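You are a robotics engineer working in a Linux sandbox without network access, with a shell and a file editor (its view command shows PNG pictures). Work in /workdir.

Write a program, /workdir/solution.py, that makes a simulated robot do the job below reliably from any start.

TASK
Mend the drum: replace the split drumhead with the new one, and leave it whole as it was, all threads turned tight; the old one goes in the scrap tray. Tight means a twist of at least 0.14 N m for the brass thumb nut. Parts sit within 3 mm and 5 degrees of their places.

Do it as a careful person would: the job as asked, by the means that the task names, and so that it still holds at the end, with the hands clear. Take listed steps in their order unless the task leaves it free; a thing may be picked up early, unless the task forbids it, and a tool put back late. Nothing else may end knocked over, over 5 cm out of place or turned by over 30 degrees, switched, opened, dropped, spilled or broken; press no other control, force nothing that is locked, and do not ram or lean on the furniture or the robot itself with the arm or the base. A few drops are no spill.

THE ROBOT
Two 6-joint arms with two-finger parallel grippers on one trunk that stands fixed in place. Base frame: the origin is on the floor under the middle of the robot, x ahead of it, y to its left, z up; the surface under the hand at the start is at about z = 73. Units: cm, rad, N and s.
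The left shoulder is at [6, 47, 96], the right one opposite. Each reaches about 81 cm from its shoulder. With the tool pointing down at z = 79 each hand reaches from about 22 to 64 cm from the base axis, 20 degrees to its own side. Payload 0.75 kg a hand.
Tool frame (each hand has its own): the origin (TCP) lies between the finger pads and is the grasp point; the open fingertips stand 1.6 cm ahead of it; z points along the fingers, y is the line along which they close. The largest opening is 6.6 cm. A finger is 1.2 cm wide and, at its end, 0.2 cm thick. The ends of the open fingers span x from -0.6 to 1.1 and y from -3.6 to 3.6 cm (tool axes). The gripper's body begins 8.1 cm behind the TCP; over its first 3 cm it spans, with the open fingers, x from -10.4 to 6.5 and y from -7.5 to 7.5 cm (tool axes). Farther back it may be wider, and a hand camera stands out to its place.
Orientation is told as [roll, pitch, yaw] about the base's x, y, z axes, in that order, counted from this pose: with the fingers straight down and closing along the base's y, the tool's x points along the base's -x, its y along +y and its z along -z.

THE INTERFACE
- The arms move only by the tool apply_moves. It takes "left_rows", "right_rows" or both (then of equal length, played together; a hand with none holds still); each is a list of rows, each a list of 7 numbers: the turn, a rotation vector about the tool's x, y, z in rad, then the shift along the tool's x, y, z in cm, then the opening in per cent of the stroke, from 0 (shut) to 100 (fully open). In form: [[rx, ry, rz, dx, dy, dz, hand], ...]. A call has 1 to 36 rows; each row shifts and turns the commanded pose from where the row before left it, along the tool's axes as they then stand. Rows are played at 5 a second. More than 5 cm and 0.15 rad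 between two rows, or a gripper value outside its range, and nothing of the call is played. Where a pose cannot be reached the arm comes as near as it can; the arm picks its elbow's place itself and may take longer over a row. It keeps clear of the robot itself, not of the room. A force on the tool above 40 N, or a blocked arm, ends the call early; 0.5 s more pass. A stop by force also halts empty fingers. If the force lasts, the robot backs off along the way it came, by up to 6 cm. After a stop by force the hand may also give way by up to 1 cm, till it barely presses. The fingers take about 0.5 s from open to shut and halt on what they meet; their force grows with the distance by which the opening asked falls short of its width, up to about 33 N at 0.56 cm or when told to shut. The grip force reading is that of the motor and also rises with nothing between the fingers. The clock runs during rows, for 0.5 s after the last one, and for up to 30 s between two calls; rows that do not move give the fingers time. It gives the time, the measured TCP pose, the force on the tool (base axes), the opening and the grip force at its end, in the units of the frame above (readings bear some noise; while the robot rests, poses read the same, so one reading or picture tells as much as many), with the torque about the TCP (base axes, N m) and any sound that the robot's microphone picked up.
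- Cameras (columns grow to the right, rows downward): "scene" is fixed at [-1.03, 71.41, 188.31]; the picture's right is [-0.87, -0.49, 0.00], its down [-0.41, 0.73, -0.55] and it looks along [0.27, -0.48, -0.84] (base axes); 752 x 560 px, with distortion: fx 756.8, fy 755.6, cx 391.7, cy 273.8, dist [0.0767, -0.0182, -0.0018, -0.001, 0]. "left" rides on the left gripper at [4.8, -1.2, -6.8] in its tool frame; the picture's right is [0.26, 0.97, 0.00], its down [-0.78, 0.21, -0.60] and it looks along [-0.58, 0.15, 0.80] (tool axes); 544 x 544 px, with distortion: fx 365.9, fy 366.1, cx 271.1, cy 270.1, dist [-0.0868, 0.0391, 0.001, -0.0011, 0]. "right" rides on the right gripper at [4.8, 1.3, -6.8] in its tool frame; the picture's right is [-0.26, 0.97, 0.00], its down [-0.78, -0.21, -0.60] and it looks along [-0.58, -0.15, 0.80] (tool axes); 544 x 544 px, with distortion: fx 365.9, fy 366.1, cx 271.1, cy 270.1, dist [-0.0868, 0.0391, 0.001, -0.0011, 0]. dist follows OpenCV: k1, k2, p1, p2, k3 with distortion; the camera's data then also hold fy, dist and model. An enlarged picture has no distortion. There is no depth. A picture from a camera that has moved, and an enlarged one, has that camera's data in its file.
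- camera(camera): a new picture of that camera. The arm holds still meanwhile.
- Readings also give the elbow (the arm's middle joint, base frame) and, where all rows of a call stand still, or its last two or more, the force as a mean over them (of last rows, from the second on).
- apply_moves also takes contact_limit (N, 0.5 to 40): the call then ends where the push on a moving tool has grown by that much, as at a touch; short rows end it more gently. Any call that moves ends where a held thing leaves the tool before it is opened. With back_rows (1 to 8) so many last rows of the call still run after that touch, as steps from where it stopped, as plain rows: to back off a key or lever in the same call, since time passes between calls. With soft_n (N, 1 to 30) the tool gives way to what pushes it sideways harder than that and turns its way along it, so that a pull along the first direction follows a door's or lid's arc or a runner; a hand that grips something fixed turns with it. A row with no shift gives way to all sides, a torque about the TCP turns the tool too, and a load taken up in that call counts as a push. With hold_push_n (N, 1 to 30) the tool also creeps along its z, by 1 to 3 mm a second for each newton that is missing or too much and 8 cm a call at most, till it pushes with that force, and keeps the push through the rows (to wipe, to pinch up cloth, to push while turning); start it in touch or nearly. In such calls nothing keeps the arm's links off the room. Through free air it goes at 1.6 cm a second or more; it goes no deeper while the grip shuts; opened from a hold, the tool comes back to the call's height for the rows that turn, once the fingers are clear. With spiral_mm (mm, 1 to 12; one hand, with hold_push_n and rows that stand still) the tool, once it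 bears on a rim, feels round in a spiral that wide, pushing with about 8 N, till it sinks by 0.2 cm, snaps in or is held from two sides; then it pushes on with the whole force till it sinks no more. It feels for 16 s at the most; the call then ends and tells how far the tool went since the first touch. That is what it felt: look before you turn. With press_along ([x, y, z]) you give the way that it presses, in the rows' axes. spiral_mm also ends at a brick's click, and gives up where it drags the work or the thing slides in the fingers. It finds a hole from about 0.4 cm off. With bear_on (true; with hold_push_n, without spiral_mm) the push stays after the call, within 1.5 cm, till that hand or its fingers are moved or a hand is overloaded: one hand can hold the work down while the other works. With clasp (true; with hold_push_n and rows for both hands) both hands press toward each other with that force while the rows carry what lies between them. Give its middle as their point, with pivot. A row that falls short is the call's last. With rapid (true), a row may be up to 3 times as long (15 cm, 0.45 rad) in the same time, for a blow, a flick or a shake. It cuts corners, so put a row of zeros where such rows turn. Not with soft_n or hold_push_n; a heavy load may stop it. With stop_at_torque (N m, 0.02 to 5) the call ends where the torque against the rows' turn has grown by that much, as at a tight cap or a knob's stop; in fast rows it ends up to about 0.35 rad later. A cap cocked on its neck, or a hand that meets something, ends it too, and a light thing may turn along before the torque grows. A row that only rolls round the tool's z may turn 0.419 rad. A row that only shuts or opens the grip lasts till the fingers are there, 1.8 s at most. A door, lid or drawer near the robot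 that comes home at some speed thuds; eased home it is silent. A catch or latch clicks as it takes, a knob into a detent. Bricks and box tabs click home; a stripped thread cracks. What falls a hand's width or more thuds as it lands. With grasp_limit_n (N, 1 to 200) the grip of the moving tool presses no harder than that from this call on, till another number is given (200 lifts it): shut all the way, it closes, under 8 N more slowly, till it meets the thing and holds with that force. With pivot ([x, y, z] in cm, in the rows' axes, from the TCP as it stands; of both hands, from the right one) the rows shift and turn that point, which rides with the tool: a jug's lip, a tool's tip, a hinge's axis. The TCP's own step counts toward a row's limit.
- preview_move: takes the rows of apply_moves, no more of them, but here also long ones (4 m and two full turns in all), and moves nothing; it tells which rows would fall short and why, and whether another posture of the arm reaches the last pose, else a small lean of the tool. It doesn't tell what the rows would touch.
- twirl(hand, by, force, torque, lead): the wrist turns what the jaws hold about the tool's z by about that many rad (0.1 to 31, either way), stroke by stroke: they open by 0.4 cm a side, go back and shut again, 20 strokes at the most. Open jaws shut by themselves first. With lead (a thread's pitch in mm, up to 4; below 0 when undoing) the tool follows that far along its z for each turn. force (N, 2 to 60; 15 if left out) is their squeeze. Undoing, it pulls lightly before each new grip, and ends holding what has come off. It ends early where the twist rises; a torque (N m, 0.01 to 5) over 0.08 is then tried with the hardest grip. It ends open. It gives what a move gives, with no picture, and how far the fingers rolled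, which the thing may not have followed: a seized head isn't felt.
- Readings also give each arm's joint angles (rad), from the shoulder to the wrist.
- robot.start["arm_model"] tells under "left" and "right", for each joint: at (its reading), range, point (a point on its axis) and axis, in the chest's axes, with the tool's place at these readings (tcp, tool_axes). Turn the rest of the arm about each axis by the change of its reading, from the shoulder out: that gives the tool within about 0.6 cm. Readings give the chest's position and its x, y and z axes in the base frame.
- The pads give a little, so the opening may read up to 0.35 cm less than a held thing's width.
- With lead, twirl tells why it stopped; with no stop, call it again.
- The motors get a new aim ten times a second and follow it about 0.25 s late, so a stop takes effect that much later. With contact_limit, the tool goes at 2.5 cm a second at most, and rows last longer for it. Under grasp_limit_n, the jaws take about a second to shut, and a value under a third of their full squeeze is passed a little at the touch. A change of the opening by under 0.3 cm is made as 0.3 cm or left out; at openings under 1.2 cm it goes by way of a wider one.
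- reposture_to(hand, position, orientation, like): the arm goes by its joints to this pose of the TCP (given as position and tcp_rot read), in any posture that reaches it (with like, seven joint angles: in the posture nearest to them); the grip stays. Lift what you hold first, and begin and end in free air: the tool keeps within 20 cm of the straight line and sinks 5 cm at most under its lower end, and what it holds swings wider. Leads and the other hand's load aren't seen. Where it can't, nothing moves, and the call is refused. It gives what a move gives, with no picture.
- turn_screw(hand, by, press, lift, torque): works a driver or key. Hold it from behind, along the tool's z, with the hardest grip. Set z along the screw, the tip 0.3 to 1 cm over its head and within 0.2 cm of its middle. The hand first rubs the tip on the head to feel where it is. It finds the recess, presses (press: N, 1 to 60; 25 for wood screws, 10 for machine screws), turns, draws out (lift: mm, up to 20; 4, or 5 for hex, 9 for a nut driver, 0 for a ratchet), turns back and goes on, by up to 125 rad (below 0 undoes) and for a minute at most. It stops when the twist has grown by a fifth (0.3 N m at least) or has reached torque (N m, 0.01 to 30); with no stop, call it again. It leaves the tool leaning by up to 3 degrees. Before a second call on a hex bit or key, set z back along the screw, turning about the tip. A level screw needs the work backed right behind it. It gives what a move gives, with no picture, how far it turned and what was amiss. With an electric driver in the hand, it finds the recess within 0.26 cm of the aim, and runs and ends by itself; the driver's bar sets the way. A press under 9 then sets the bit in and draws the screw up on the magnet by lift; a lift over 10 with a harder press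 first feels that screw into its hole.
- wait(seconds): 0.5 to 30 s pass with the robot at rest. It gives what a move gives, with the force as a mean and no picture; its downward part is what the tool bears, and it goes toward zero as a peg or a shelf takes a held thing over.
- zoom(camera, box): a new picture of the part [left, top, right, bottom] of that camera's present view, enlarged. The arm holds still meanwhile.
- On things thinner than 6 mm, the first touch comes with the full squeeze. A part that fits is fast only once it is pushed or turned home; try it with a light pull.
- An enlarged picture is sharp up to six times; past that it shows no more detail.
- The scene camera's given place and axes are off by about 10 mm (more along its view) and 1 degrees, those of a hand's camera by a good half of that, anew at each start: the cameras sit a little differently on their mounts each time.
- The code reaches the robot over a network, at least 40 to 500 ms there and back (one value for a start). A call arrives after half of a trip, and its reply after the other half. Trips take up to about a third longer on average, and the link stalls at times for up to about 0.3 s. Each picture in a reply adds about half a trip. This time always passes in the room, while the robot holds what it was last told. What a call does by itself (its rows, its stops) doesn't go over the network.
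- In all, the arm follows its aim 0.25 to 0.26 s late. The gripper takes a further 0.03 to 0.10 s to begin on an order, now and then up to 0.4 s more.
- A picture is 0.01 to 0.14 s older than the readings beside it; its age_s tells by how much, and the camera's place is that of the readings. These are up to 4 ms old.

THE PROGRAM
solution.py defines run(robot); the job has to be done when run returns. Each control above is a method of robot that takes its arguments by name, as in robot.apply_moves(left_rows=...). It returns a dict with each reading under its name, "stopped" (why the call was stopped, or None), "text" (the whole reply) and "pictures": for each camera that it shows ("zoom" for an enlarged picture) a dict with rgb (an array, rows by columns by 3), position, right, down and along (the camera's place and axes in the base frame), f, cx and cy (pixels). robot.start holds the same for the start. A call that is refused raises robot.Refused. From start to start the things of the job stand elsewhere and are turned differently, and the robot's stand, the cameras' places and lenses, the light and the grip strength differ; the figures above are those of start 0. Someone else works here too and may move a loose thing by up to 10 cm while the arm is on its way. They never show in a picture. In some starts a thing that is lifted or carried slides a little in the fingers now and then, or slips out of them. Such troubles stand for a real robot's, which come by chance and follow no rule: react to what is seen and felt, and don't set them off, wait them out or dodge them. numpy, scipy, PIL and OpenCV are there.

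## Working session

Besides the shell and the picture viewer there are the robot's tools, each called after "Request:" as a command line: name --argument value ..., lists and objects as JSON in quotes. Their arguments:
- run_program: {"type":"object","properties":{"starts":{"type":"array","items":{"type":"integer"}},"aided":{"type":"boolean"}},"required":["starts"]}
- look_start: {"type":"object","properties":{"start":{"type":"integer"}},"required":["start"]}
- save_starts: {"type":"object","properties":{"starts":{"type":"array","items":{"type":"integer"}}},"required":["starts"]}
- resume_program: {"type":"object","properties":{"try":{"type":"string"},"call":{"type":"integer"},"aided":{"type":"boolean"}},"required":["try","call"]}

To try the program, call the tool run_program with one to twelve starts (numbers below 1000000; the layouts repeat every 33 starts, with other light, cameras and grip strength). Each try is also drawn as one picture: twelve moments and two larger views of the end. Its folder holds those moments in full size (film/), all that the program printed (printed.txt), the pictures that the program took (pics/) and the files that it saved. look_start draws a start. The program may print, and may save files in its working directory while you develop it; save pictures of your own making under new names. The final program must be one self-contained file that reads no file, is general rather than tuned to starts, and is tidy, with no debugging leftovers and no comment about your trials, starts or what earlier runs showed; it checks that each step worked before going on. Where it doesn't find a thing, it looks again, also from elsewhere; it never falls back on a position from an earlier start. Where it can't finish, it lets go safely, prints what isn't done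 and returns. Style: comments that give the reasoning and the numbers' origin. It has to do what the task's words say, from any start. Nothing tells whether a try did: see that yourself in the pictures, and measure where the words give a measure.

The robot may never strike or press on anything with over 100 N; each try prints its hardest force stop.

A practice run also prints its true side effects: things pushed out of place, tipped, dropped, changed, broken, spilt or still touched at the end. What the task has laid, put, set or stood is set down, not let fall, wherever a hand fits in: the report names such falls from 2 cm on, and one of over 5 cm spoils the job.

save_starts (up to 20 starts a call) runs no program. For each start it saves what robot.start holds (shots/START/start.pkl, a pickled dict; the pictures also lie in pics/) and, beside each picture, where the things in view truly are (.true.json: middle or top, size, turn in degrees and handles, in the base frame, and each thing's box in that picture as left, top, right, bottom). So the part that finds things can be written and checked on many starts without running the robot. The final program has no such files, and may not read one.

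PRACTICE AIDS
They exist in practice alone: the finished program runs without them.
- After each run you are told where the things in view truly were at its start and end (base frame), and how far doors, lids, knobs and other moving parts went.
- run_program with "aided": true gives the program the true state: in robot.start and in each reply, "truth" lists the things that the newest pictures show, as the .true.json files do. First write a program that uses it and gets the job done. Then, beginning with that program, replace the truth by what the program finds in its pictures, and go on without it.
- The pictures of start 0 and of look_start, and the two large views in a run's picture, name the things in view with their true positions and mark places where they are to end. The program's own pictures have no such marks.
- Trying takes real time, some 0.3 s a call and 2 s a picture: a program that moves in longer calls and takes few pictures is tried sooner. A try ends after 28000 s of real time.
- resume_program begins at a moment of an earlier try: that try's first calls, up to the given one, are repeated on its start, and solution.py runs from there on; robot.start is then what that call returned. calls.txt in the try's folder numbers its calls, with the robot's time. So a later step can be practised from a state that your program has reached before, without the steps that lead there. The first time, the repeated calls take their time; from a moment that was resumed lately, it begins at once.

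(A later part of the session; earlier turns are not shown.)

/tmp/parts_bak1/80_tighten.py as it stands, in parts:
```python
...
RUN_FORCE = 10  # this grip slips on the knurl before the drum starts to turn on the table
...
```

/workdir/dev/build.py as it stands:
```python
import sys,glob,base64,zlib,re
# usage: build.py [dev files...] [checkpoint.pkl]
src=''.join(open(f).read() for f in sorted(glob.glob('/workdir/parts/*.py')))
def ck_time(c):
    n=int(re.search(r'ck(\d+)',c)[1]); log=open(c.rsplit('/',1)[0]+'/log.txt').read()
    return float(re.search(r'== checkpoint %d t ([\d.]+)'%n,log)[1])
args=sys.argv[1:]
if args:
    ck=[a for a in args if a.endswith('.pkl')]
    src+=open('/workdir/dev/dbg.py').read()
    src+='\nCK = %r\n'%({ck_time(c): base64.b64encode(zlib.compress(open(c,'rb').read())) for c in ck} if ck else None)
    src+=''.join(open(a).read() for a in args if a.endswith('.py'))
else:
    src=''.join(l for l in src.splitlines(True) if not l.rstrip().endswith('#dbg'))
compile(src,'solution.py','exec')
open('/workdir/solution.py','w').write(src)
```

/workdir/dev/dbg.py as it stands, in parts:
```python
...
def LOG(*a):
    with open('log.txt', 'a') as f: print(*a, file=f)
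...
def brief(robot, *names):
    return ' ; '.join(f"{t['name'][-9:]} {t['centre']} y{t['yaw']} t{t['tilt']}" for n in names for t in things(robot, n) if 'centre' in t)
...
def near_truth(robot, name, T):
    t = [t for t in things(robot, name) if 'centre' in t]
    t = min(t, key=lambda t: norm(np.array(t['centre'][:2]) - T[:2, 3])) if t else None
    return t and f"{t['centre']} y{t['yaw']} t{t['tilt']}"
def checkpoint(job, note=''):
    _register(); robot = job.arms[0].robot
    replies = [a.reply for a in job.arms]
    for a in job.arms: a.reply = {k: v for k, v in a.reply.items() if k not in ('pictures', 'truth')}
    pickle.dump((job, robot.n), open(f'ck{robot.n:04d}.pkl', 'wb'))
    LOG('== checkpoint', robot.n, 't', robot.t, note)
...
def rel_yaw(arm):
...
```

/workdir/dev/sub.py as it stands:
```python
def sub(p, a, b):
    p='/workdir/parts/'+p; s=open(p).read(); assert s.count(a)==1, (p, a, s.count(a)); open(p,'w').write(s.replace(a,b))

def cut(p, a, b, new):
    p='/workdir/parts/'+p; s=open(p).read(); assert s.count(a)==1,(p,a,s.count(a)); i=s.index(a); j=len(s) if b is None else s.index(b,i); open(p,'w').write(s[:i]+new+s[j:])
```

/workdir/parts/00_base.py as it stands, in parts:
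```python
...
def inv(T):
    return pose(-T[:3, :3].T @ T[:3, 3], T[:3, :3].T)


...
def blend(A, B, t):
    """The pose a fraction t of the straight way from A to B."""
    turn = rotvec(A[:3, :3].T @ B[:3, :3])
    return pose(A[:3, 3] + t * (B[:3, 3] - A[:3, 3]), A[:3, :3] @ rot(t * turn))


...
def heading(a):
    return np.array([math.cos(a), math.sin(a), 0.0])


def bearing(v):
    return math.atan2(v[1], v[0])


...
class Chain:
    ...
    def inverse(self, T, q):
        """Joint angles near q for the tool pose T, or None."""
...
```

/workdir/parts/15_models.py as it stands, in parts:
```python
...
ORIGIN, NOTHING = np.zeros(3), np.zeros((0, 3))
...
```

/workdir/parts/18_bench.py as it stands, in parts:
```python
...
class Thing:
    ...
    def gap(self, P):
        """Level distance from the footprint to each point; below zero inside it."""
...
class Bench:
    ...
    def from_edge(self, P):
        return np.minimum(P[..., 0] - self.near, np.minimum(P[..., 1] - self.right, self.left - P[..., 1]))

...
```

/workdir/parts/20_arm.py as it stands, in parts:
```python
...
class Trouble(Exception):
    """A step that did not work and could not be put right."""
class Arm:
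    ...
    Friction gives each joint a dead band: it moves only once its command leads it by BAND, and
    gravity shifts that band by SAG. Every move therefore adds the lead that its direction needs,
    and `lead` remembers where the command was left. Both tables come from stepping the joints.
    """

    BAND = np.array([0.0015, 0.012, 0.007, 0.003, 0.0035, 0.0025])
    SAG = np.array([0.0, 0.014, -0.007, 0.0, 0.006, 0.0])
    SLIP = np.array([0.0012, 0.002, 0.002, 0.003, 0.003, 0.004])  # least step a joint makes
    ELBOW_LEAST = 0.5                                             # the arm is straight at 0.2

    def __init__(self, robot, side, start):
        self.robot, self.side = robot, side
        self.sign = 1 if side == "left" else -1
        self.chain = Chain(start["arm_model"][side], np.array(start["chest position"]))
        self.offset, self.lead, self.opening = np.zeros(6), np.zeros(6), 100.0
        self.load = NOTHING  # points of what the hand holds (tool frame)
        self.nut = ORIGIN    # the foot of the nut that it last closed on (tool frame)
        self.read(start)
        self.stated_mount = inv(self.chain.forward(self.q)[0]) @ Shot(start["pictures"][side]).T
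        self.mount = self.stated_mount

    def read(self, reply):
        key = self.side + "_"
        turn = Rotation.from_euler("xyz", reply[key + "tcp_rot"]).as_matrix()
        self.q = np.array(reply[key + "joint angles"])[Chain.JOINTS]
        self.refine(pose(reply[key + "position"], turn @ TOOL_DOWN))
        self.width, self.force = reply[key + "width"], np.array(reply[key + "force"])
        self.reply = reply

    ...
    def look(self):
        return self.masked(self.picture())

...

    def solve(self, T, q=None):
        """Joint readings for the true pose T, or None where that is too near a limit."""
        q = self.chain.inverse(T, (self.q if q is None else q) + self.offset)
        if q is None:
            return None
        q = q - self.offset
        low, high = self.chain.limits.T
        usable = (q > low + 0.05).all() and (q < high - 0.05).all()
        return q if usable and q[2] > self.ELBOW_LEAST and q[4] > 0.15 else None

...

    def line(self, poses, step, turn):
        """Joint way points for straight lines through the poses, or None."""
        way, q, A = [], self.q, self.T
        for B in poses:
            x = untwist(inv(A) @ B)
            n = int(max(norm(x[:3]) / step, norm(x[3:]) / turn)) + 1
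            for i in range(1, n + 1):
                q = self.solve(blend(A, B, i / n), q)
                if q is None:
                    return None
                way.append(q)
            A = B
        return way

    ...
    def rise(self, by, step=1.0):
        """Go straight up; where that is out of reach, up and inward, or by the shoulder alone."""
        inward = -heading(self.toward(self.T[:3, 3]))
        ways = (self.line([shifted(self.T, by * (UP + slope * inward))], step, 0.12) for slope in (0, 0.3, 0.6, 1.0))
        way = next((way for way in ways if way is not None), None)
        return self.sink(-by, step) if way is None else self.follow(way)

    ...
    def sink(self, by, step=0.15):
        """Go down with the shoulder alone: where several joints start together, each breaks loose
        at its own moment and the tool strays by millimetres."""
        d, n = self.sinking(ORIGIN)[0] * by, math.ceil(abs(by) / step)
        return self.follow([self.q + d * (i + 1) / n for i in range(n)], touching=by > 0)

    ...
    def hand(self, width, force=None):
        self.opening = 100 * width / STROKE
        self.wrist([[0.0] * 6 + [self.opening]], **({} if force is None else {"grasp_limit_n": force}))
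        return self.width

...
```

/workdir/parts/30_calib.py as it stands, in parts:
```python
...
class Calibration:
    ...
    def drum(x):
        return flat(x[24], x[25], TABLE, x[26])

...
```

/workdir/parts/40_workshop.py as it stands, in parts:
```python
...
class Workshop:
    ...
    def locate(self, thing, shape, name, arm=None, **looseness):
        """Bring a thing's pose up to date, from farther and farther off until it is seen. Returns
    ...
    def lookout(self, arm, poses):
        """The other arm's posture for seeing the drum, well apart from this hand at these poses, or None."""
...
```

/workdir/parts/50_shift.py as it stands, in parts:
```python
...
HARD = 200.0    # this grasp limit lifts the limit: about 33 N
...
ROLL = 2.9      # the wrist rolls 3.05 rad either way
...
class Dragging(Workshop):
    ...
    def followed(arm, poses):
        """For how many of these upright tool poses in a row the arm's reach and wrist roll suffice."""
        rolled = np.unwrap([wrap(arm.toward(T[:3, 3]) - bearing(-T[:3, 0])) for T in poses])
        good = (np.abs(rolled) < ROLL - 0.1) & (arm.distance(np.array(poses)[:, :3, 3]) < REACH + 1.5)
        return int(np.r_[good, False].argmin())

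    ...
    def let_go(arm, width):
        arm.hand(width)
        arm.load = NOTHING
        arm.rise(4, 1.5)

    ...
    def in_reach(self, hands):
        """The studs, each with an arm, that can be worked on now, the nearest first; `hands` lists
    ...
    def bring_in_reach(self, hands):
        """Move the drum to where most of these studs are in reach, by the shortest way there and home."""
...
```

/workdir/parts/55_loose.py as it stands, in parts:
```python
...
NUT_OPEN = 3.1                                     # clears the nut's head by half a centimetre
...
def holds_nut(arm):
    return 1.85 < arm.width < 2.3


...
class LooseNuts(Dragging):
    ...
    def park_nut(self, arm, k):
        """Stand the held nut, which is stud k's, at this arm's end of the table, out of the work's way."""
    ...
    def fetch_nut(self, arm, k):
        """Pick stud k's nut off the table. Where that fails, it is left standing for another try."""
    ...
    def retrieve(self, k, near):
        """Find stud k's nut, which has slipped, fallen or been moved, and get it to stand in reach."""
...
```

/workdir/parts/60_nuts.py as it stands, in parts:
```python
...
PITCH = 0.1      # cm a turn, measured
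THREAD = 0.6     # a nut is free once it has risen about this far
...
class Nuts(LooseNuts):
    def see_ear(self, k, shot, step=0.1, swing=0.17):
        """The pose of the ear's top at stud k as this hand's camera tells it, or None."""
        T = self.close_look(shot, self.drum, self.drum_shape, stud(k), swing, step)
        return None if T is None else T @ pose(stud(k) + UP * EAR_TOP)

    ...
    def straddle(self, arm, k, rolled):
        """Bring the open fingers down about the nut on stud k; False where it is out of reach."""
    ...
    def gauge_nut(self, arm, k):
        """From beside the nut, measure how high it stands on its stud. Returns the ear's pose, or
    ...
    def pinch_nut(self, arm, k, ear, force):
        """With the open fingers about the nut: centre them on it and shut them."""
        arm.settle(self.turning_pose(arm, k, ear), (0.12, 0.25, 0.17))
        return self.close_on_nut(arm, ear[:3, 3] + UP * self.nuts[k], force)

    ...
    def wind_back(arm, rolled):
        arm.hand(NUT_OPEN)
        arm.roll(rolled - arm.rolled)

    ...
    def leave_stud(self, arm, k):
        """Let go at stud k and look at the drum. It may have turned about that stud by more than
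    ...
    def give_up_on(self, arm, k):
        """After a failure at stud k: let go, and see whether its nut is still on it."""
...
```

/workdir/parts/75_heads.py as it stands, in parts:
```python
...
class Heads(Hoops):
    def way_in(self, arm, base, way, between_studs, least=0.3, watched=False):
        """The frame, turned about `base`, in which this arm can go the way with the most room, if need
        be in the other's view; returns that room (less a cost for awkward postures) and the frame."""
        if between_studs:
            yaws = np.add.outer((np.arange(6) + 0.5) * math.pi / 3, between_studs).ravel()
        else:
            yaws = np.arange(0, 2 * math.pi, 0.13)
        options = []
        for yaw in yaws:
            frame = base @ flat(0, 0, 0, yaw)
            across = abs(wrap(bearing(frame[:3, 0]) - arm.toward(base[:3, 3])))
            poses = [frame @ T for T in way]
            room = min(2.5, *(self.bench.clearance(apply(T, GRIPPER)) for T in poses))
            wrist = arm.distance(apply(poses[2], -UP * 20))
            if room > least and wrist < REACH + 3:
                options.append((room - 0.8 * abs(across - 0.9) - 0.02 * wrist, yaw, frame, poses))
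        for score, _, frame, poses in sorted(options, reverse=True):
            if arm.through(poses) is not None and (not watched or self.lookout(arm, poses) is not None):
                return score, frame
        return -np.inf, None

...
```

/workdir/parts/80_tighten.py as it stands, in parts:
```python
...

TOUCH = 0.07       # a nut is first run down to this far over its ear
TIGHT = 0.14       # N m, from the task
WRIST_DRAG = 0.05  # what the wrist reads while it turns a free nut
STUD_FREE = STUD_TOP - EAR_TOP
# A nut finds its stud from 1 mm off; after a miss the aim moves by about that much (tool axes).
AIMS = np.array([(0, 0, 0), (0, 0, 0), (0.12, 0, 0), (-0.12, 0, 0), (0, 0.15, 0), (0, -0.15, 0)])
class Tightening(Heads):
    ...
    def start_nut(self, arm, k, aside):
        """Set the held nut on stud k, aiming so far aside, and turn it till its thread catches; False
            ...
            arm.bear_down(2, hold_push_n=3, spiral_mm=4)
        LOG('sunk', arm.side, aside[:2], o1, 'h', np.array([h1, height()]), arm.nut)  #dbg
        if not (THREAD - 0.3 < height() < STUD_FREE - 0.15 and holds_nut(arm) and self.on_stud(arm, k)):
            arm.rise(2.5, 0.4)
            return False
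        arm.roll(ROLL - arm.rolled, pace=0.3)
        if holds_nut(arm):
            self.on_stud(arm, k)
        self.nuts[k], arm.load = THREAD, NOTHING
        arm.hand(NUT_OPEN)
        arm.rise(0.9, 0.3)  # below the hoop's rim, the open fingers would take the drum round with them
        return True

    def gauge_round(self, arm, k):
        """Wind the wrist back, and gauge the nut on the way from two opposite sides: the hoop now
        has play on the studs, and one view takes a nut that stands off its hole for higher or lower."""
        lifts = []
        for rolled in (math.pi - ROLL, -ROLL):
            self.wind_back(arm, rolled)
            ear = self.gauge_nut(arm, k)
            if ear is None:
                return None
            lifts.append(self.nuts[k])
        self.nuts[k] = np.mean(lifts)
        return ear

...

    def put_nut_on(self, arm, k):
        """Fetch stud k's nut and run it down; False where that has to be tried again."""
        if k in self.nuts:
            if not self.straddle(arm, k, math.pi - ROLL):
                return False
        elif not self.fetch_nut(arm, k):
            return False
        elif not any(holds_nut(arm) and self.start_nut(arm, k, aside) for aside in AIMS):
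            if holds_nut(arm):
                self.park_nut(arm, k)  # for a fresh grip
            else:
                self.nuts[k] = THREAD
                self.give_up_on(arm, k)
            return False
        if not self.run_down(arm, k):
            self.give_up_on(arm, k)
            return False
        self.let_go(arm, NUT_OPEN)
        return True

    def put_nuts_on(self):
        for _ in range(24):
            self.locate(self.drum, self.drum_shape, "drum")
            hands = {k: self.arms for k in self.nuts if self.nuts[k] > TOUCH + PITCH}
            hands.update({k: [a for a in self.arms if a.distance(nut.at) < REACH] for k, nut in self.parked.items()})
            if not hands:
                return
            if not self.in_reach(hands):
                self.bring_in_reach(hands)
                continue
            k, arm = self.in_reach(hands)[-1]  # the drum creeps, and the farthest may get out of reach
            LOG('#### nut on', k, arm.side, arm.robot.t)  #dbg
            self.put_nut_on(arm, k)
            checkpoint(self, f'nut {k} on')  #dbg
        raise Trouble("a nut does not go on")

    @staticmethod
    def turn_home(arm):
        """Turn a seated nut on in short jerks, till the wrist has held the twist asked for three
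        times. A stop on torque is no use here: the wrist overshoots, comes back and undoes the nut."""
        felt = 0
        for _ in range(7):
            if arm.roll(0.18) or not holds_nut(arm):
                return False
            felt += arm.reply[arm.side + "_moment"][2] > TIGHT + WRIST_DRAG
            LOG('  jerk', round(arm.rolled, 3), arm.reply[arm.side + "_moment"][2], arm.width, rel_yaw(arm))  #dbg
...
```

```bash
cd /workdir && cat > /tmp/e.py <<'E'
exec(open('/workdir/dev/sub.py').read())
f='80_tighten.py'
sub(f,'''TOUCH = 0.07       # a nut is first run down to this far over its ear
TIGHT = 0.14       # N m, from the task
WRIST_DRAG = 0.05  # what the wrist reads while it turns a free nut
''','''CAUGHT = THREAD - PITCH / 2  # a nut's height once its thread has caught, to within half a turn
TOUCH = 0.08       # it is first run down to this far over its ear, by counting the turns
TIGHT = 0.14       # N m, from the task
WRIST_DRAG = 0.05  # what the wrist reads while it turns a free nut, and also how much readings scatter
JERK, STALL = 0.25, 7  # so many jerks of so many rad beyond that twist bring a nut to a standstill
''')
sub(f,'self.nuts[k], arm.load = THREAD, NOTHING','self.nuts[k], arm.load = CAUGHT, NOTHING')
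cut(f,'    def gauge_round(self, arm, k):','    def put_nut_on','''    def check_count(self, arm, k):
        """Wind the wrist back, and gauge the nut on the way from two opposite sides: the hoop now has
        play on the studs, and one view takes a nut that stands off its hole for higher or lower. The
        gauge errs by up to a turn, so it overrules the count only where the nut has clearly not followed."""
        counted, lifts = self.nuts[k], []
        for rolled in (math.pi - ROLL, -ROLL):
            self.wind_back(arm, rolled)
            ear = self.gauge_nut(arm, k)
            if ear is None:
                break
            lifts.append(self.nuts[k])
        self.nuts[k] = np.mean(lifts) if ear is not None and np.mean(lifts) > counted + 2 * PITCH else counted
        LOG('gauged', round(counted, 3), np.array(lifts))  #dbg
        return ear

    def run_down(self, arm, k):
        """With the open fingers about the nut: turn it down till it all but touches the ear. Any
        farther, and a nut with none opposite it would lever the hoop up, eight times as far."""
        for _ in range(10):
            ear = self.check_count(arm, k)
            if ear is None or not self.pinch_nut(arm, k, ear, RUN_FORCE):
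                return False
            if self.nuts[k] > THREAD - PITCH:
                arm.sink(0.25)  # so that the thread catches
            before, wanted = arm.rolled, (self.nuts[k] - TOUCH) / PITCH * 2 * math.pi
            stopped = arm.roll(min(wanted, ROLL - before), stop_at_torque=0.07)
            LOG('run', 0, round(self.nuts[k], 3), bool(stopped), round(arm.rolled - before, 2), arm.reply[arm.side + '_moment'][2], arm.width, near_truth(arm.robot, 'nut', arm.T), brief(arm.robot, 'shell', 'hoop'))  #dbg
            self.nuts[k] -= PITCH * (arm.rolled - before) / (2 * math.pi)
            if not holds_nut(arm):
                return False
            if self.nuts[k] < TOUCH + (2 * PITCH if stopped else 0.02):
                self.nuts[k] = TOUCH
                return True
        return False

''')
cut(f,'    @staticmethod\n    def turn_home(arm):',None,'''    def turn_home(self, arm, k, owed):
        """Turn a seated nut on in jerks till it stalls: the whole drum then turns along on the table,
        or the hardest grip slips, and either takes over 0.2 N m. A stop on torque is no use here, as the
        wrist overshoots, comes back and undoes the nut. Returns how many hard jerks are still owed."""
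        while owed and arm.rolled < ROLL - JERK:
            before = self.drum.T
            if arm.roll(JERK) or not holds_nut(arm):
                break
            owed -= arm.reply[arm.side + "_moment"][2] > TIGHT + WRIST_DRAG
            LOG('  jerk', round(arm.rolled, 3), arm.reply[arm.side + "_moment"][2], arm.width, rel_yaw(arm))  #dbg
            if self.see_ear(k, arm.look(), 0.06, 0.33) is None:
                break
            if bearing((inv(before) @ self.drum.T)[:3, 0]) < -JERK / 2:
                return 0
        return owed

    def tighten(self, arm, k, owed, seated):
        """Turn a nut to its seat with the light grip, then home with the hard one."""
        if not self.straddle(arm, k, -ROLL):
            return owed
        for _ in range(5):
            ear = self.gauge_nut(arm, k)
            if ear is None or not self.pinch_nut(arm, k, ear, HARD if seated else RUN_FORCE):
                break
            if seated:
                LOG('seat', True, 0, 0, arm.width, rel_yaw(arm))  #dbg
                owed = self.turn_home(arm, k, owed)
                break
            before = arm.rolled
            seated = bool(arm.roll(ROLL - before, pace=0.3, stop_at_torque=0.07))
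            LOG('seat', seated, round(self.nuts[k], 3), round(arm.rolled - before, 2), arm.width, rel_yaw(arm))  #dbg
            self.nuts[k] -= PITCH * (arm.rolled - before) / (2 * math.pi)
            self.wind_back(arm, -ROLL)
        along = -self.leave_stud(arm, k)
        LOG('along', owed, round(along, 2))  #dbg
        return owed

    def tighten_round(self, seated):
        self.locate(self.drum, self.drum_shape, "drum")
        owed = dict.fromkeys(range(6), STALL)
        for _ in range(22):
            hands = {k: self.arms for k in owed if owed[k]}
            if not hands:
                return
            if not self.in_reach(hands):
                self.bring_in_reach(hands)
                continue
            k, arm = self.in_reach(hands)[-1]
            LOG('#### tighten', k, arm.side, arm.robot.t)  #dbg
            owed[k] = self.tighten(arm, k, owed[k], seated)
        raise Trouble("a nut does not get tight")

    def tighten_nuts(self):
        """Each nut draws the hoop down a little and eases its neighbours, so they are gone round twice."""
        for seated in (False, True):
            LOG('#### round', seated)  #dbg
            self.tighten_round(seated)
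            checkpoint(self, 'round')  #dbg
''')
f='20_arm.py'
sub(f,'''    ELBOW_LEAST = 0.5                                             # the arm is straight at 0.2
''','')
sub(f,'''        self.offset, self.lead, self.opening''','''        self.chain.limits[[2, 4], 0] = 0.45, 0.1  # elbow and wrist stay bent; they are straight at 0.2 and 0
        self.offset, self.lead, self.opening''')
cut(f,'    def solve(self, T, q=None):','    def line(self','''    def solve(self, T, q, spare=0.05):
        """Joint readings near q for the true pose T, with so much to spare of each range, or None."""
        q = self.chain.inverse(T, q + self.offset)
        if q is None:
            return None
        q = q - self.offset
        low, high = self.chain.limits.T
        return q if (q > low + spare).all() and (q < high - spare).all() else None

    def posture(self, T, spare=0.05):
        """Joint readings for T with the elbow up and the wrist bent down or aside, or None."""
        toward = self.toward(T[:3, 3] - 20 * T[:3, 2]) * self.chain.axes[0, 2]  # the wrist is 20 cm back
        for forearm in (0.0, 1.3, -1.3):
            for roll in (0.0, 2.0, -2.0):
                q = self.solve(T, np.array([toward, 0.4, 1.4, forearm, 1.3, roll]), spare)
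                if q is not None and abs(q[3]) < 2.0:
                    return q
        return None

    def through(self, poses, spare=0.05):
        """The posture for the first of the poses from which the others follow in turn, or None."""
        first = q = self.posture(poses[0], spare)
        for T in poses[1:]:
            before, q = q, None if q is None else self.solve(T, q, spare)
            if q is None or np.abs(q - before).max() > 1.0:
                return None
        return first

''')
sub(f,'q = self.solve(blend(A, B, i / n), q)','q = self.solve(blend(A, B, i / n), q, 0.01)')
f='75_heads.py'
sub(f,'''            if arm.through(poses) is not None and (not watched or self.lookout(arm, poses) is not None):
''','''            reached = arm.through(poses, spare=0.15) is not None  # a closer look will shift the frame a little
            if reached and (not watched or self.lookout(arm, poses) is not None):
''')
E
python3 /tmp/e.py && grep -n "solve(" parts/* | grep -v "linalg\|calibration" ; grep -n "def rel_yaw" -A8 dev/*.py | head -14; python3 dev/build.py dev/none.py && python3 dev/lint.py | head -3
```

```text
parts/20_arm.py:78:    def solve(self, T, q, spare=0.05):
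parts/20_arm.py:92:                q = self.solve(T, np.array([toward, 0.4, 1.4, forearm, 1.3, roll]), spare)
parts/20_arm.py:101:            before, q = q, None if q is None else self.solve(T, q, spare)
parts/20_arm.py:113:                q = self.solve(blend(A, B, i / n), q, 0.01)
parts/30_calib.py:38:    def solve(self):
parts/40_workshop.py:150:            higher = arm.solve(shifted(T, rise * UP - (inward + more * rise) * heading(arm.toward(T[:3, 3]))), q)
dev/dbg.py:60:def rel_yaw(arm):
dev/dbg.py-61-    robot = arm.robot
dev/dbg.py-62-    if not robot.truth: return ''
dev/dbg.py-63-    robot.camera(camera=arm.side)
dev/dbg.py-64-    t = [t for t in things(robot, 'nut') if 'centre' in t]; s = things(robot, 'shell')
dev/dbg.py-65-    if not t or not s: return ''
dev/dbg.py-66-    t = min(t, key=lambda t: norm(np.array(t['centre'][:2]) - arm.T[:2, 3]))
dev/dbg.py-67-    return f"rel {wrap(t['yaw'] - s[0]['yaw'], 360)} shell {s[0]['yaw']}"
undefined set()
unused {'run', 'restore'}
unknown attrs set()
```

```bash
cd /workdir && cat parts/55_loose.py; grep -c "give up" runs/063_start*/log.txt; grep -h -B3 "give up" runs/063_start*/log.txt | grep -v "settled\|^go" | cut -c1-140 | head -70
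```

```text
# ---------------------------------------------------------------- nuts off their studs

NUT_OPEN = 3.1                                     # clears the nut's head by half a centimetre
KNURL = (NECK_H + NUT_H) / 2                       # the middle of a nut's head
NUT_GRIP = TIP + 0.85                              # how far the TCP stands over a held nut's foot
LIES_AT = (1.22, math.pi / 2)                      # a fallen nut rests on neck and head, or on its head
LEAN = 0.7                                         # the hand's body then just clears the table
NUT_PARTS = [np.array([heading(a) * r + UP * z for a in np.arange(16) * math.pi / 8 for z in zs])
             for r, zs in ((NECK_R, (0, NECK_H)), (NUT_R, (NECK_H, NUT_H - 0.05)))]


def holds_nut(arm):
    return 1.85 < arm.width < 2.3


def nut_corners(T):
    return apply(T, np.vstack(NUT_PARTS))


def resting(p, tilt, yaw):
    """The pose of a nut that is tilted toward yaw and rests with its head's middle over p."""
    T = pose(R=rot(UP * yaw) @ rot([0, tilt, 0])) @ pose(-UP * KNURL)
    return shifted(T, p - UP * nut_corners(T)[:, 2].min())


def leaning(nut, yaw, lean, turn, depth=0.5):
    """The tool pose that leans toward yaw and has the nut's head so far behind its fingertips."""
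    R = rot(UP * yaw) @ rot([0, lean, 0]) @ rot(UP * turn) @ TOOL_DOWN
    return pose(apply(nut, UP * KNURL), R) @ pose([-PAD_MIDDLE, 0, depth - TIP])


def overlap(shot, patch, T):
    """Shift the nut at T level until its silhouette lies on the patch; returns the share that
    the two have in common, and the pose."""
    def middle(mask):
        m = cv2.moments(mask, True)
        return shot.on_plane(np.array([m["m10"], m["m01"]]) / (m["m00"] + 1e-9), apply(T, UP * KNURL)[2])[0]

    T = shifted(T, middle(patch) - apply(T, UP * KNURL))
    for _ in range(2):
        drawn = shot.covered(*(apply(T, part) for part in NUT_PARTS)) & (shot.hidden == 0)
        T = shifted(T, (middle(patch) - middle(drawn)) * drawn.any())
    return (drawn & patch).sum() / (drawn | patch).sum(), T


class LooseNuts(Dragging):

    def __init__(self, robot):
        super().__init__(robot)
        self.parked = {}  # the nuts that stand on the table, by their studs

    @staticmethod
    def close_on_nut(arm, foot, force):
        """Shut the fingers on the nut whose foot is at that place; they centre it between them.
        They open again where they meet something else."""
        arm.nut = apply(inv(arm.T), foot) * [1, 0, 1]
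        arm.hand(0, force)
        if holds_nut(arm):
            return True
        arm.hand(NUT_OPEN)
        return False

    @staticmethod
    def see_held_nut(arm, shot):
        """Measure where the held nut sits, in a shot with the fingers not masked. False where it is
        gone, cannot be made out, or has slid to the edge of the pads."""
        if not holds_nut(arm):
            arm.load = NOTHING
            return False
        fits = []
        for slid in (0.0, 1.0):
            nut = arm.T @ pose(arm.nut + UP * slid, TOOL_DOWN)
            found = search_edges([shot], NUT, nut, lattice((0.5, 0.04), (0.12, 0.04), (0.6, 0.04)))
            fits.append(fit_edges([shot], NUT, found, [0.5, 0.5, 0.5, 0.002, 0.002, 1e-4], (6, 4, 4)))
        fit = fits[fits[1].share > fits[0].share + 0.05]
        keep(shot, 'held', (NUT, fit.T)); LOG('held', [round(f.share, 2) for f in fits], fit.count, arm.nut, '->', apply(inv(arm.T), fit.T[:3, 3]))  #dbg
        if fit.share > 0.6:
            arm.nut = apply(inv(arm.T), fit.T[:3, 3])
        arm.load = nut_corners(pose(arm.nut, TOOL_DOWN))
        return fit.share > 0.7 and abs(arm.nut[0] - PAD_MIDDLE) < 0.55 and arm.nut[2] < NUT_GRIP + 0.5

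    def set_nut_down(self, arm, G):
        """The nut stands on a narrow neck and falls if the hand strains against it, so it is
        barely let touch, and the fingers open slowly."""
        arm.move(shifted(G, UP * 0.7), step=1.0)
        arm.move(shifted(G, -UP * 0.05), step=0.2)
        if arm.T[2, 3] > G[2, 3] + 0.15:
            arm.sink(arm.T[2, 3] - G[2, 3])
        LOG('set down', arm.T[:3, 3] - G[:3, 3], arm.force)  #dbg
        arm.wrist([[0.0] * 6 + [100 * width / STROKE] for width in (2.5, 2.5, 2.5, NUT_OPEN)])
        self.let_go(arm, NUT_OPEN)

    def upright_grip(self, arm, p):
        """The upright tool pose for a nut standing at p that leaves the hand most room, and that room."""
        def room(G):
            return min(self.bench.clearance(apply(G, GRIPPER)), 2.5)
        G = max((arm.upright(p + UP * NUT_GRIP, r) for r in (0, 0.8, -0.8, 1.6, -1.6, 2.4, -2.4)), key=room)
        return G, room(G)

    def note_parked(self, k, nut):
        self.parked[k], nut.top = nut, NUT_H + 1  # the least touch fells it
        self.bench.things.append(nut)

    def park_nut(self, arm, k):
        """Stand the held nut, which is stud k's, at this arm's end of the table, out of the work's way."""
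        end = np.array([self.bench.near + 12, (self.bench.left if arm.sign > 0 else self.bench.right) - 14 * arm.sign])
        grips = (self.upright_grip(arm, spot) for spot in self.free_spots(arm, end, 4.2, 8.5, from_drum=9))
        G = next((G for G, room in grips if room > 1.5), None)
        if G is None:
            raise Trouble("there is no room on the table for a nut")
        self.go(arm, arm.posture(shifted(G, UP * 3)))
        self.see_held_nut(arm, arm.picture())
        if holds_nut(arm):
            nut = Thing(flat(G[0, 3], G[1, 3], TABLE), NUT_R, NUT_H)
            self.set_nut_down(arm, arm.plumb(nut.at) @ pose(-arm.nut))
            if self.close_look(arm.look(), nut, NUT, enough=0.75) is not None:
                LOG('stood', nut.at, near_truth(arm.robot, 'nut', nut.T))  #dbg
                self.note_parked(k, nut)
                return
        self.retrieve(k, arm.T[:3, 3])

    def fetch_nut(self, arm, k):
        """Pick stud k's nut off the table. Where that fails, it is left standing for another try."""
        nut = self.parked.pop(k)
        self.go(arm, arm.posture(shifted(self.upright_grip(arm, nut.at)[0], UP * 3.5)), NUT_OPEN)
        self.bench.things.remove(nut)
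        if self.close_look(arm.look(), nut, NUT, enough=0.75) is not None:
            G = arm.plumb(nut.at + UP * NUT_GRIP)
            arm.move(shifted(G, UP * 1.8), step=1.0)
            arm.settle(shifted(G, UP * 1.8), (0.25, 0.25, 0.5), tries=3)
            arm.move(G, step=0.6)
            T = self.close_look(arm.look(), nut, NUT, step=0.06, rise=0.15)
            if T is not None:
                arm.settle(arm.plumb(T[:3, 3] + UP * NUT_GRIP) @ pose([-0.14, 0, 0]), (0.08, 0.15, 0.17))
                self.close_on_nut(arm, T[:3, 3], HARD)
            arm.rise(3)
            LOG('fetched', arm.width, near_truth(arm.robot, 'nut', arm.T))  #dbg
            if self.see_held_nut(arm, arm.picture()):
                return True
        if holds_nut(arm):
            self.park_nut(arm, k)
        else:
            self.retrieve(k, nut.at)
        return False

    def strays(self, shot):
        """The patches in the shot that are nuts, but none of those accounted for; each with the
        place under it, on the table or on the drum's skin."""
        known = [nut.at for nut in self.parked.values()]
        known += [apply(self.drum.T, stud(k) + UP * (EAR_TOP + lift)) for k, lift in self.nuts.items()]
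        rest = NUT_PARTS[0] * [REST_R / NECK_R, REST_R / NECK_R, REST_TOP / NECK_H] + [*self.new_head.at[:2], TABLE]
        explained = shot.covered(rest, *(p + NUT_PARTS[1] for p in known))  # the wooden rest has their colour
        for patch in brass_patches(shot):
            if (patch & explained).sum() > 0.15 * patch.sum():
                continue
            share, T = overlap(shot, patch, flat(0, 0, TABLE + SKIN))
            if norm((T[:3, 3] - self.drum.at)[:2]) > HOOP_IN:
                share, T = overlap(shot, patch, flat(0, 0, TABLE))
            p = T[:3, 3]
            if share > 0.55 and self.bench.from_clutter(p) > 0 and min(a.distance(p) for a in self.arms) < REACH + 12:
                yield p, patch

    def spot_nut(self, near):
        """Look about `near`, then in a ring round it, for a stray nut; returns its place."""
        self.locate(self.drum, self.drum_shape, "drum")
        near = np.r_[near[:2], TABLE]
        for target in [near] + [near + heading(a) * 14 for a in np.arange(4) * math.pi / 2]:
            for arm in sorted(self.arms, key=lambda a: a.distance(target)):
                shot = self.view(arm, target, 36)
                places = [] if shot is None else [p for p, _ in self.strays(shot)]
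                if shot is not None: keep(shot, 'spot'); LOG('spot', target, places)  #dbg
                if places:
                    return min(places, key=lambda p: norm(p - near))
        raise Trouble("a nut has got lost")

    def see_nut(self, p):
        """How the stray nut at p rests, from two sides close by: its tilt, yaw and place, or None."""
        arm, views = min(self.arms, key=lambda a: a.distance(p)), []
        for yaw in (0.8, -0.8, 0.0, 1.6, -1.6):
            shots = (self.view(arm, p + UP, distance, yaw) for distance in (16, 21))
            shot = next((shot for shot in shots if shot is not None), None)
            found = [] if shot is None else [(q, patch) for q, patch in self.strays(shot) if norm(q - p) < 2.5]
            if found:
                p, patch = min(found, key=lambda f: norm(f[0] - p))
                views.append((shot, patch))
                keep(shot, 'stray')  #dbg
            if len(views) == 2:
                break
        else:
            return None
        options = []
        for tilt, yaw in [(0, 0), (math.pi, 0)] + [(t, y) for t in LIES_AT for y in np.arange(48) * math.pi / 24]:
            shares, poses = zip(*(overlap(shot, patch, resting(p, tilt, yaw)) for shot, patch in views))
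            A, B = (apply(T, UP * KNURL)[:2] for T in poses)
            options.append((sum(shares) - 0.1 * norm(A - B), tilt, yaw, (*(A + B) / 2, p[2])))
        LOG('see nut', [np.round(o[:3], 2) for o in options[:2]], np.round(max(options)[:3], 2), np.round(max(options)[3], 2), near_truth(arm.robot, 'nut', pose(p)))  #dbg
        _, tilt, yaw, p = max(options)
        return tilt, yaw, np.array(p)

    def way_down(self, arm, G):
        """The posture 5 cm over the tool pose G, or None where the hand has no room or reach there."""
        if self.bench.clearance(apply(G, GRIPPER)) < 0.6:
            return None
        return arm.through([shifted(G, UP * 5), G])

    def stray_grips(self, tilt, yaw, p):
        """The ways to grip a stray nut: first across its head, those ahead that allow most righting;
        for a lying one last from any side, which does only for laying it elsewhere."""
        def sides(arm):
            return arm.toward(p) + math.pi + np.array([0, 0.8, -0.8, 1.6, -1.6])

        arms = sorted(self.arms, key=lambda a: a.distance(p))
        leans = LEAN * np.array([1, 0.5, 0, -0.5, -1] if tilt else [0, 0.5, 1])
        options = [(arm, toward, lean) for lean in leans for arm in arms
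                   for toward in ([yaw] if tilt in LIES_AT else sides(arm))]
        options += [(arm, toward, lean) for lean in (0, LEAN / 2, LEAN) for arm in arms for toward in sides(arm)]
        for arm, toward, lean in options:
            for turn in (0, math.pi):
                G = leaning(resting(p, tilt, yaw), toward, lean, turn)
                tips = apply(G, [[PAD_MIDDLE, side * 2.2, TIP] for side in (1, -1)])
                if (p[2] > TABLE + 1 or self.bench.room(tips).min() > 0) and self.way_down(arm, G) is not None:
                    yield arm, toward, lean, turn

    def right_nut(self, tilt, yaw, p):
        """Take a stray nut with the hand leaning one way and set it down in the open with the hand
        leaning the other way. From within 0.36 rad of upright it rocks onto its foot; where that
        cannot be reached, it is laid so that it can next time. Returns where it is then."""
        arm, toward, lean, turn = next(self.stray_grips(tilt, yaw, p), [None] * 4)
        if arm is None:
            if self.drum.gap(p) > 8:
                raise Trouble("a stray nut cannot be gripped")
            self.shift_drum(shifted(self.drum.T, unit((self.drum.at - p) * [1, 1, 0]) * 6))
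            return p
        nut = resting(p, tilt, yaw)
        self.go(arm, self.way_down(arm, leaning(nut, toward, lean, turn)), 3.6)
        shot = arm.look()
        for q, patch in self.strays(shot):
            if norm(q - p) < 1.5:
                nut = overlap(shot, patch, nut)[1]
        depth = 0.5 if tilt < math.pi else 0.3 - 0.45 * abs(lean)  # an upturned nut's head lies on the table
        G = leaning(nut, toward, lean, turn, depth)
        arm.move(shifted(G, UP * 1.5), step=1.0)
        arm.move(G, step=0.4)
        arm.settle(G, (0.2, 0.3, 0.2), point=UP * TIP)
        if arm.hand(0, HARD) < NECK_R:
            arm.hand(NUT_OPEN)
        arm.rise(3)
        LOG('stray grip', arm.side, tilt, yaw, toward, lean, turn, arm.width, near_truth(arm.robot, 'nut', arm.T))  #dbg
        if arm.opening or arm.width < NECK_R:
            return p
        arm.load = nut_corners(inv(G) @ nut)
        least = max(tilt - lean - LEAN, 0.0)
        new_tilt = least if tilt not in LIES_AT or (toward == yaw and least < 0.25) else tilt
        for spot in self.free_spots(arm, arm.chain.shoulder + heading(0) * 36, 7, 7, from_drum=9)[::7]:
            for toward in arm.toward(spot) + np.array([1.57, -1.57, 2.4, -2.4]):
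                G = leaning(resting(spot, new_tilt, toward), toward, lean + new_tilt - tilt, turn, depth)
                later = [leaning(resting(spot, math.pi / 2, toward + a), toward + a, LEAN, 0) for a in (-0.2, 0.2)]
                if all(self.way_down(arm, T) is not None for T in [G] + (later if new_tilt > 0.25 else [])):
                    self.go(arm, self.way_down(arm, G))
                    LOG('stray carried', arm.width)  #dbg
                    if arm.width < NECK_R:
                        arm.load = NOTHING
                        return (p + spot) / 2
                    self.set_nut_down(arm, G)
                    LOG('stray set', spot, new_tilt)  #dbg
                    return spot
        raise Trouble("there is no room on the table for a nut")

    def retrieve(self, k, near):
        """Find stud k's nut, which has slipped, fallen or been moved, and get it to stand in reach."""
        LOG('!! retrieve', k, near)  #dbg
        for _ in range(7):
            near = self.spot_nut(near)
            rest = self.see_nut(near)
            if rest is None:
                continue
            tilt, _, p = rest
            if (tilt == 0 and p[2] < TABLE + 1 and self.bench.room(p) > 2.5
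                    and any(a.distance(p) < REACH - 1 and self.upright_grip(a, p)[1] > 1 for a in self.arms)):
                self.note_parked(k, Thing(flat(*p), NUT_R, NUT_H))
                return
            near = self.right_nut(*rest)
        raise Trouble("a stray nut could not be stood up")
runs/063_start57/log.txt:1
runs/063_start58/log.txt:3
runs/063_start59/log.txt:3
runs/063_start60/log.txt:1
runs/063_start61/log.txt:2
runs/063_start62/log.txt:2
runs/063_start63/log.txt:0
runs/063_start64/log.txt:2
runs/063_start65/log.txt:0
runs/063_start66/log.txt:0
runs/063_start67/log.txt:0
runs/063_start68/log.txt:0
   nut 4 0.9 109 lift 0.15 in tool [0.161 0.181 3.074] [31.9, 5.9, 79.6] y156.0 t0  [41.9, 3.0, 76.2] y-166.0 t0
[54] close 0.41 149 [-3.096  0.448 -0.005 -0.     0.     0.335]
!! give up 4 3.17
--
on? [-0.126  0.159  0.368] [41.5, 5.6, 80.0] y74.0 t0  [37.6, -4.0, 76.2] y-82.0 t0
[128] close 0.63 316 [ 0.262  0.291  0.073  0.002 -0.006  0.048]
   nut 0 0.31 74 lift 0.606 in tool [0.379 0.801 2.173] [40.4, 6.2, 80.0] y104.0 t0  [37.5, -3.8, 76.2] y-76.0 t0
!! give up 0 3.14
--
[189] close 0.73 322 [ 0.261 -0.049  0.022  0.003 -0.001  0.026]
   nut 2 0.89 87 lift 0.537 in tool [-0.953 -0.69   2.963] [26.8, -3.9, 80.1] y36.0 t0  [37.2, -3.8, 76.2] y-89.0 t0
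[190] close 0.14 162 [ 2.769  1.514  0.001 -0.     0.     0.324]
!! give up 2 3.1
--
[239] close 0.77 150 [ 0.295  0.247 -0.017 -0.     0.003 -0.039]
   nut 5 0.86 93 lift 0.604 in tool [-0.507 -0.48   2.845] [46.1, -8.3, 80.0] y45.0 t0  [37.2, -2.9, 76.2] y-122.0 t0
[240] close 0.33 415 [ 1.784  1.131 -0.137  0.001 -0.002 -0.206]
!! give up 5 3.14
--
[206] close 0.66 540 [ 0.161 -0.506  0.082  0.002  0.001  0.024]
   nut 3 0.86 95 lift 0.553 in tool [0.688 0.464 3.15 ] [36.4, -14.7, 80.1] y35.0 t0  [45.2, -20.2, 76.2] y-122.0 t0
[207] close 0.17 147 [-0.061 -1.108  0.007 -0.    -0.    -0.029]
!! give up 3 3.08
--
   call 1201 apply_moves | stopped in row 5 (right hand): the held thing left the tool; the commanded pose is now the measured one | stopped
run 0.26 0.26 True 1.75 0.03 0.0 [37.3, -22.7, 79.7] y136.0 t0 rum shell [47.6, -20.7, 76.2] y-139.0 t0 ; drum hoop [47.7, -20.8, 79.1] y-13
!! give up 4 0.0
--
   call 1224 apply_moves | stopped in row 8 (right hand): the held thing left the tool; the commanded pose is now the measured one | stopped
run 0.232 0.232 True 2.72 -0.05 0.0 [37.7, -20.8, 79.7] y110.0 t0 rum shell [48.1, -20.1, 76.2] y-146.0 t0 ; drum hoop [48.2, -20.2, 79.1] y
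!! give up 4 0.0
--
[141] held [0.94, 0.95] 109 [ 0.101 -0.     2.324] -> [ 0.028 -0.028  2.31 ]
   call 674 apply_moves | stopped in row 8 (right hand): the held thing left the tool; the commanded pose is now the measured one | stopped 
!! give up 0 0.0
--
[152] held [0.94, 0.93] 108 [ 0.228 -0.     2.455] -> [ 0.207 -0.003  2.424]
   call 731 apply_moves | stopped in row 4 (right hand): the held thing left the tool; the commanded pose is now the measured one | stopped 
!! give up 1 0.0
--
[228] close 0.82 170 [-0.004  0.282 -0.012 -0.001  0.002  0.041]
   nut 5 0.92 95 lift 0.6 in tool [-1.02  -0.732  2.876] [52.2, -15.1, 80.0] y69.0 t0  [47.0, -6.1, 76.2] y-90.0 t0
[229] close 0.14 287 [ 0.14  -0.018 -0.016  0.001  0.001  0.049]
!! give up 5 3.11
--
[187] close 0.98 88 [-0.043 -0.091 -0.048  0.    -0.001  0.006]
on? [-0.14   0.084  0.449] [39.0, -14.6, 80.1] y44.0 t0  [41.3, -4.5, 76.2] y-13.0 t0
[188] close 0.53 434 [-0.446 -0.217 -0.106  0.004 -0.001 -0.117]
!! give up 3 3.15
--
[216] close 0.84 153 [ 0.347  0.407 -0.054  0.001  0.002 -0.007]
   nut 5 0.91 93 lift 0.6 in tool [-0.925 -0.619  2.708] [48.8, -10.6, 80.0] y86.0 t0  [40.0, -5.0, 76.2] y-63.0 t0
[217] close 0.38 419 [ 1.636  0.961 -0.014 -0.    -0.001 -0.127]
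!! give up 5 3.13
--
   call 912 apply_moves | stopped in row 3 (left hand): the torque grew by the amount asked; the commanded pose is now the measured one | st
run 0.235 0.222 True 0.53 -0.1 2.03 [39.3, 7.1, 79.7] y15.0 t0 rum shell [41.4, -3.1, 76.2] y-48.0 t0 ; drum hoop [41.5, -3.2, 79.1] y-48.0 
[203] close 0.51 448 [-0.265 -0.335 -0.03  -0.005 -0.001 -0.107]
!! give up 1 3.11
--
   call 950 apply_moves | stopped in row 7 (left hand): the held thing left the tool; the commanded pose is now the measured one | stopped i
run 0.196 0.192 True 2.54 0.02 0.0 [43.0, 5.8, 79.7] y-23.0 t0 rum shell [42.5, -4.6, 76.2] y-63.0 t0 ; drum hoop [42.5, -4.7, 79.1] y-63.0 
!! give up 1 0.0
```

```bash
cd /workdir && grep -l "call 674 apply_moves | stopped in row 8\|call 731 apply_moves | stopped in row 4" runs/063_*/log.txt; for s in 60 61; do grep -B6 -A16 "call 674 apply_moves | stopped in row 8\|call 731 apply_moves | stopped in row 4" runs/063_start$s/log.txt | grep -v settled | cut -c1-200; echo; done; grep -c "retrieve" runs/063_*/log.txt | tr '\n' ' '; grep -h "left the tool" runs/063_*/log.txt | wc -l; grep -h "hoop caught\|PRESS" runs/063_*/log.txt | cut -c1-200
```

```text
runs/063_start60/log.txt
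runs/063_start61/log.txt
[140] close 0.91 108 [-0.011  0.002  0.001  0.001  0.001  0.   ]
fetched 2.05 [39.3, -64.3, 77.2] y138.0 t0
[141] held [0.94, 0.95] 109 [ 0.101 -0.     2.324] -> [ 0.028 -0.028  2.31 ]
go right [ 44.517 -16.254  85.23 ] rise 3 3 1.4
   call 674 apply_moves | stopped in row 8 (right hand): the held thing left the tool; the commanded pose is now the measured one | stopped in row 8 (right hand): the held thing left the tool; the com
!! give up 0 0.0
go right [ 26.718 -19.627  96.557] rise 0 1 11.3
[142] locate drum 0.79 350 [ 0.043  0.049 -0.004 -0.002 -0.003  0.   ]
go right [ 39.021 -18.472  93.211] rise 0 1 10.1
!! retrieve 0 [ 44.916 -16.696  78.93 ]
go right [ 26.765 -19.581  96.557] rise 0 1 10.1
[143] locate drum 0.9 308 [-0.034 -0.028  0.042 -0.005  0.    -0.   ]
go right [ 32.086 -20.769  97.374] rise 0 1 11.6
[144] spot [ 44.916 -16.696  73.   ] []
go right [ 24. -42. 108.] rise 0 1 11.7
go left [31.589 -3.477 94.1  ] rise 0 1 9.1
[145] spot [ 44.916 -16.696  73.   ] [array([ 44.722, -67.498,  73.   ])]
go left [ 24.  42. 108.] rise 0 1 8.9
go right [ 41.704 -67.244  81.313] rise 0 1 3.9
[146] go right [ 45.141 -65.377  81.313] rise 0 1 3.3
[147] see nut [array([1.53, 0.  , 0.  ]), array([1.51, 3.14, 0.  ])] [1.9  1.22 1.83] [ 45.08 -68.07  73.  ] [44.4, -68.9, 74.0] y-168.0 t70

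[151] close 0.93 108 [-0.005  0.032  0.101  0.001  0.     0.   ]
fetched 2.04 [34.8, -65.9, 77.0] y-134.0 t1
[152] held [0.94, 0.93] 108 [ 0.228 -0.     2.455] -> [ 0.207 -0.003  2.424]
go right [35.919 -4.665 85.23 ] rise 3 3 1.3
   call 731 apply_moves | stopped in row 4 (right hand): the held thing left the tool; the commanded pose is now the measured one | stopped in row 4 (right hand): the held thing left the tool; the com
!! give up 1 0.0
go right [40.132 -7.591 96.969] rise 0 1 7.7
[153] locate drum 0.73 281 [-0.029  0.017  0.043 -0.     0.001 -0.003]
go right [32.143 -8.057 93.448] rise 0 1 9.5
!! retrieve 1 [36.415 -5.006 78.93 ]
go right [40.133 -7.621 96.969] rise 0 1 9.9
[154] locate drum 0.89 257 [ 0.041 -0.043 -0.001 -0.002  0.     0.001]
go right [ 27.014 -11.941  98.102] rise 0 1 12.8
[155] spot [36.415 -5.006 73.   ] []
go right [ 24. -42. 108.] rise 0 1 12.8
go left [27.606  1.651 98.114] rise 0 1 12.8
[156] spot [36.415 -5.006 73.   ] []
go left [ 24.  42. 108.] rise 0 1 12.0
go right [ 39.891 -10.077  98.102] rise 0 1 15.0
[157] spot [50.415 -5.006 73.   ] []
go right [ 24. -42. 108.] rise 0 1 14.3

runs/063_start57/log.txt:0 runs/063_start58/log.txt:0 runs/063_start59/log.txt:0 runs/063_start60/log.txt:1 runs/063_start61/log.txt:1 runs/063_start62/log.txt:0 runs/063_start63/log.txt:0 runs/063_start64/log.txt:0 runs/063_start65/log.txt:1 runs/063_start66/log.txt:1 runs/063_start67/log.txt:0 runs/063_start68/log.txt:1 6
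PRESS 20 -0.0 0.02 [-4.9 -5.9 20.4] drum hoop [45.7, -6.1, 79.5] y130.0 t1 ;  drumhead [45.7, -6.0, 78.1] y-58.0 t1 ; rum shell [45.7, -6.2, 76.2] y130.0 t0
== checkpoint 641 t 1069.6 hoop caught
```

```bash
cd /workdir && cat > /tmp/e.py <<'E'
exec(open('/workdir/dev/sub.py').read())
f='80_tighten.py'
sub(f,'''        self.nuts[k], arm.load = CAUGHT, NOTHING
        arm.hand(NUT_OPEN)
        arm.rise(0.9, 0.3)  # below the hoop's rim, the open fingers would take the drum round with them
        return True
''','''        self.nuts[k] = CAUGHT
        self.let_go(arm, NUT_OPEN)
        return True
''')
cut(f,'    def put_nut_on(self, arm, k):','    def put_nuts_on','''    def put_nut_on(self, arm, k):
        """Fetch stud k's nut and run it down, or leave things so that this can be tried again."""
        if k not in self.nuts:
            if not self.fetch_nut(arm, k):
                return
            if not any(holds_nut(arm) and self.start_nut(arm, k, aside) for aside in AIMS):
                if holds_nut(arm):
                    self.park_nut(arm, k)  # for a fresh grip
                elif self.drum.gap(arm.T[:3, 3]) > 3:
                    self.retrieve(k, arm.T[:3, 3])
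                else:
                    self.nuts[k] = THREAD
                    self.give_up_on(arm, k)
                return
        if self.straddle(arm, k, math.pi - ROLL):  # anew, as the strained arm springs aside when it lets go
            if self.run_down(arm, k):
                self.let_go(arm, NUT_OPEN)
            else:
                self.give_up_on(arm, k)

''')
sub(f,'hands = {k: self.arms for k in self.nuts if self.nuts[k] > TOUCH + PITCH}','hands = {k: self.arms for k in self.nuts if self.nuts[k] > TOUCH + PITCH / 2}')
f='55_loose.py'
sub(f,'''        """Look about `near`, then in a ring round it, for a stray nut; returns its place."""''','''        """Look about `near`, then in wider and wider rings, for a stray nut; returns its place."""''')
sub(f,'''        for target in [near] + [near + heading(a) * 14 for a in np.arange(4) * math.pi / 2]:
''','''        arm_load = None
        rings = [near + heading(2 * math.pi * i / n) * r for r, n in ((0, 1), (14, 4), (30, 8)) for i in range(n)]
        for target in (p for p in rings if self.bench.from_edge(p) > -5):
'''.replace('        arm_load = None\n',''))
sub(f,'''        LOG('!! retrieve', k, near)  #dbg
''','''        LOG('!! retrieve', k, near)  #dbg
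        for arm in self.arms:
            arm.load = NOTHING
''')
E
python3 /tmp/e.py; python3 dev/build.py dev/none.py && python3 dev/lint.py | head -3; grep -A45 "retrieve 1" runs/063_start61/log.txt | grep "spot\|see nut\|stray" | cut -c1-200;  grep -h -B4 "retrieve" runs/063_start6[568]/log.txt | grep -v settled| cut -c1-200
```

```text
undefined set()
unused {'run', 'restore'}
unknown attrs set()
[155] spot [36.415 -5.006 73.   ] []
[156] spot [36.415 -5.006 73.   ] []
[157] spot [50.415 -5.006 73.   ] []
[158] spot [50.415 -5.006 73.   ] []
[159] spot [36.415  8.994 73.   ] []
[160] spot [36.415  8.994 73.   ] []
[161] spot [22.415 -5.006 73.   ] []
[162] spot [22.415 -5.006 73.   ] [array([ 32.616, -71.153,  73.   ])]
[164] see nut [array([1.45, 0.  , 0.  ]), array([1.44, 3.14, 0.  ])] [1.9  1.57 0.79] [ 32.82 -71.2   73.  ] [32.3, -71.7, 74.1] y137.0 t90
stray grip right 1.5707963267948966 0.7853981633974483 0.7853981633974483 0.7 0 2.04 [32.3, -71.8, 76.8] y135.0 t90
stray carried 2.04
stray set [ 42. -47.  73.] 0.17079632679489665
[166] spot [ 42. -47.  73.] [array([ 42.143, -47.271,  73.   ])]
[168] see nut [array([1.88, 0.  , 0.  ]), array([1.67, 3.14, 0.  ])] [1.88 0.   0.  ] [ 42.18 -47.29  73.  ] [42.0, -47.4, 74.2] y165.0 t0
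#### nut on 2 left 1731.8
go right [ 24. -42. 108.] rise 0 1 13.2
go left [38.18  56.998 78.95 ] rise 0 1 0.8
[221] close 0.0 0 [0. 0. 0. 0. 0. 0.]
!! retrieve 2 [38.18  56.998 73.   ]
--
go left [38.   58.   78.45] rise 3 4 2.7
[135] held [0.46, 0.58] 108 [0.087 0.01  2.54 ] -> [-0.126  0.056  3.013]
set down [0.1   0.029 0.186] [-4.3 -1.5 18.1]
[136] close 0.07 109 [ 0.823  0.321 -0.004  0.    -0.    -0.   ]
!! retrieve 0 [37.727 57.902 78.849]
--
[226] locate drum 0.88 430 [ 0.013 -0.017 -0.049  0.    -0.001  0.   ]
#### nut on 4 right 1952.0
go right [ 34.225 -66.154  78.95 ] rise 3 3 2.3
[227] close 0.0 0 [0. 0. 0. 0. 0. 0.]
!! retrieve 4 [ 34.225 -66.154  73.   ]
```

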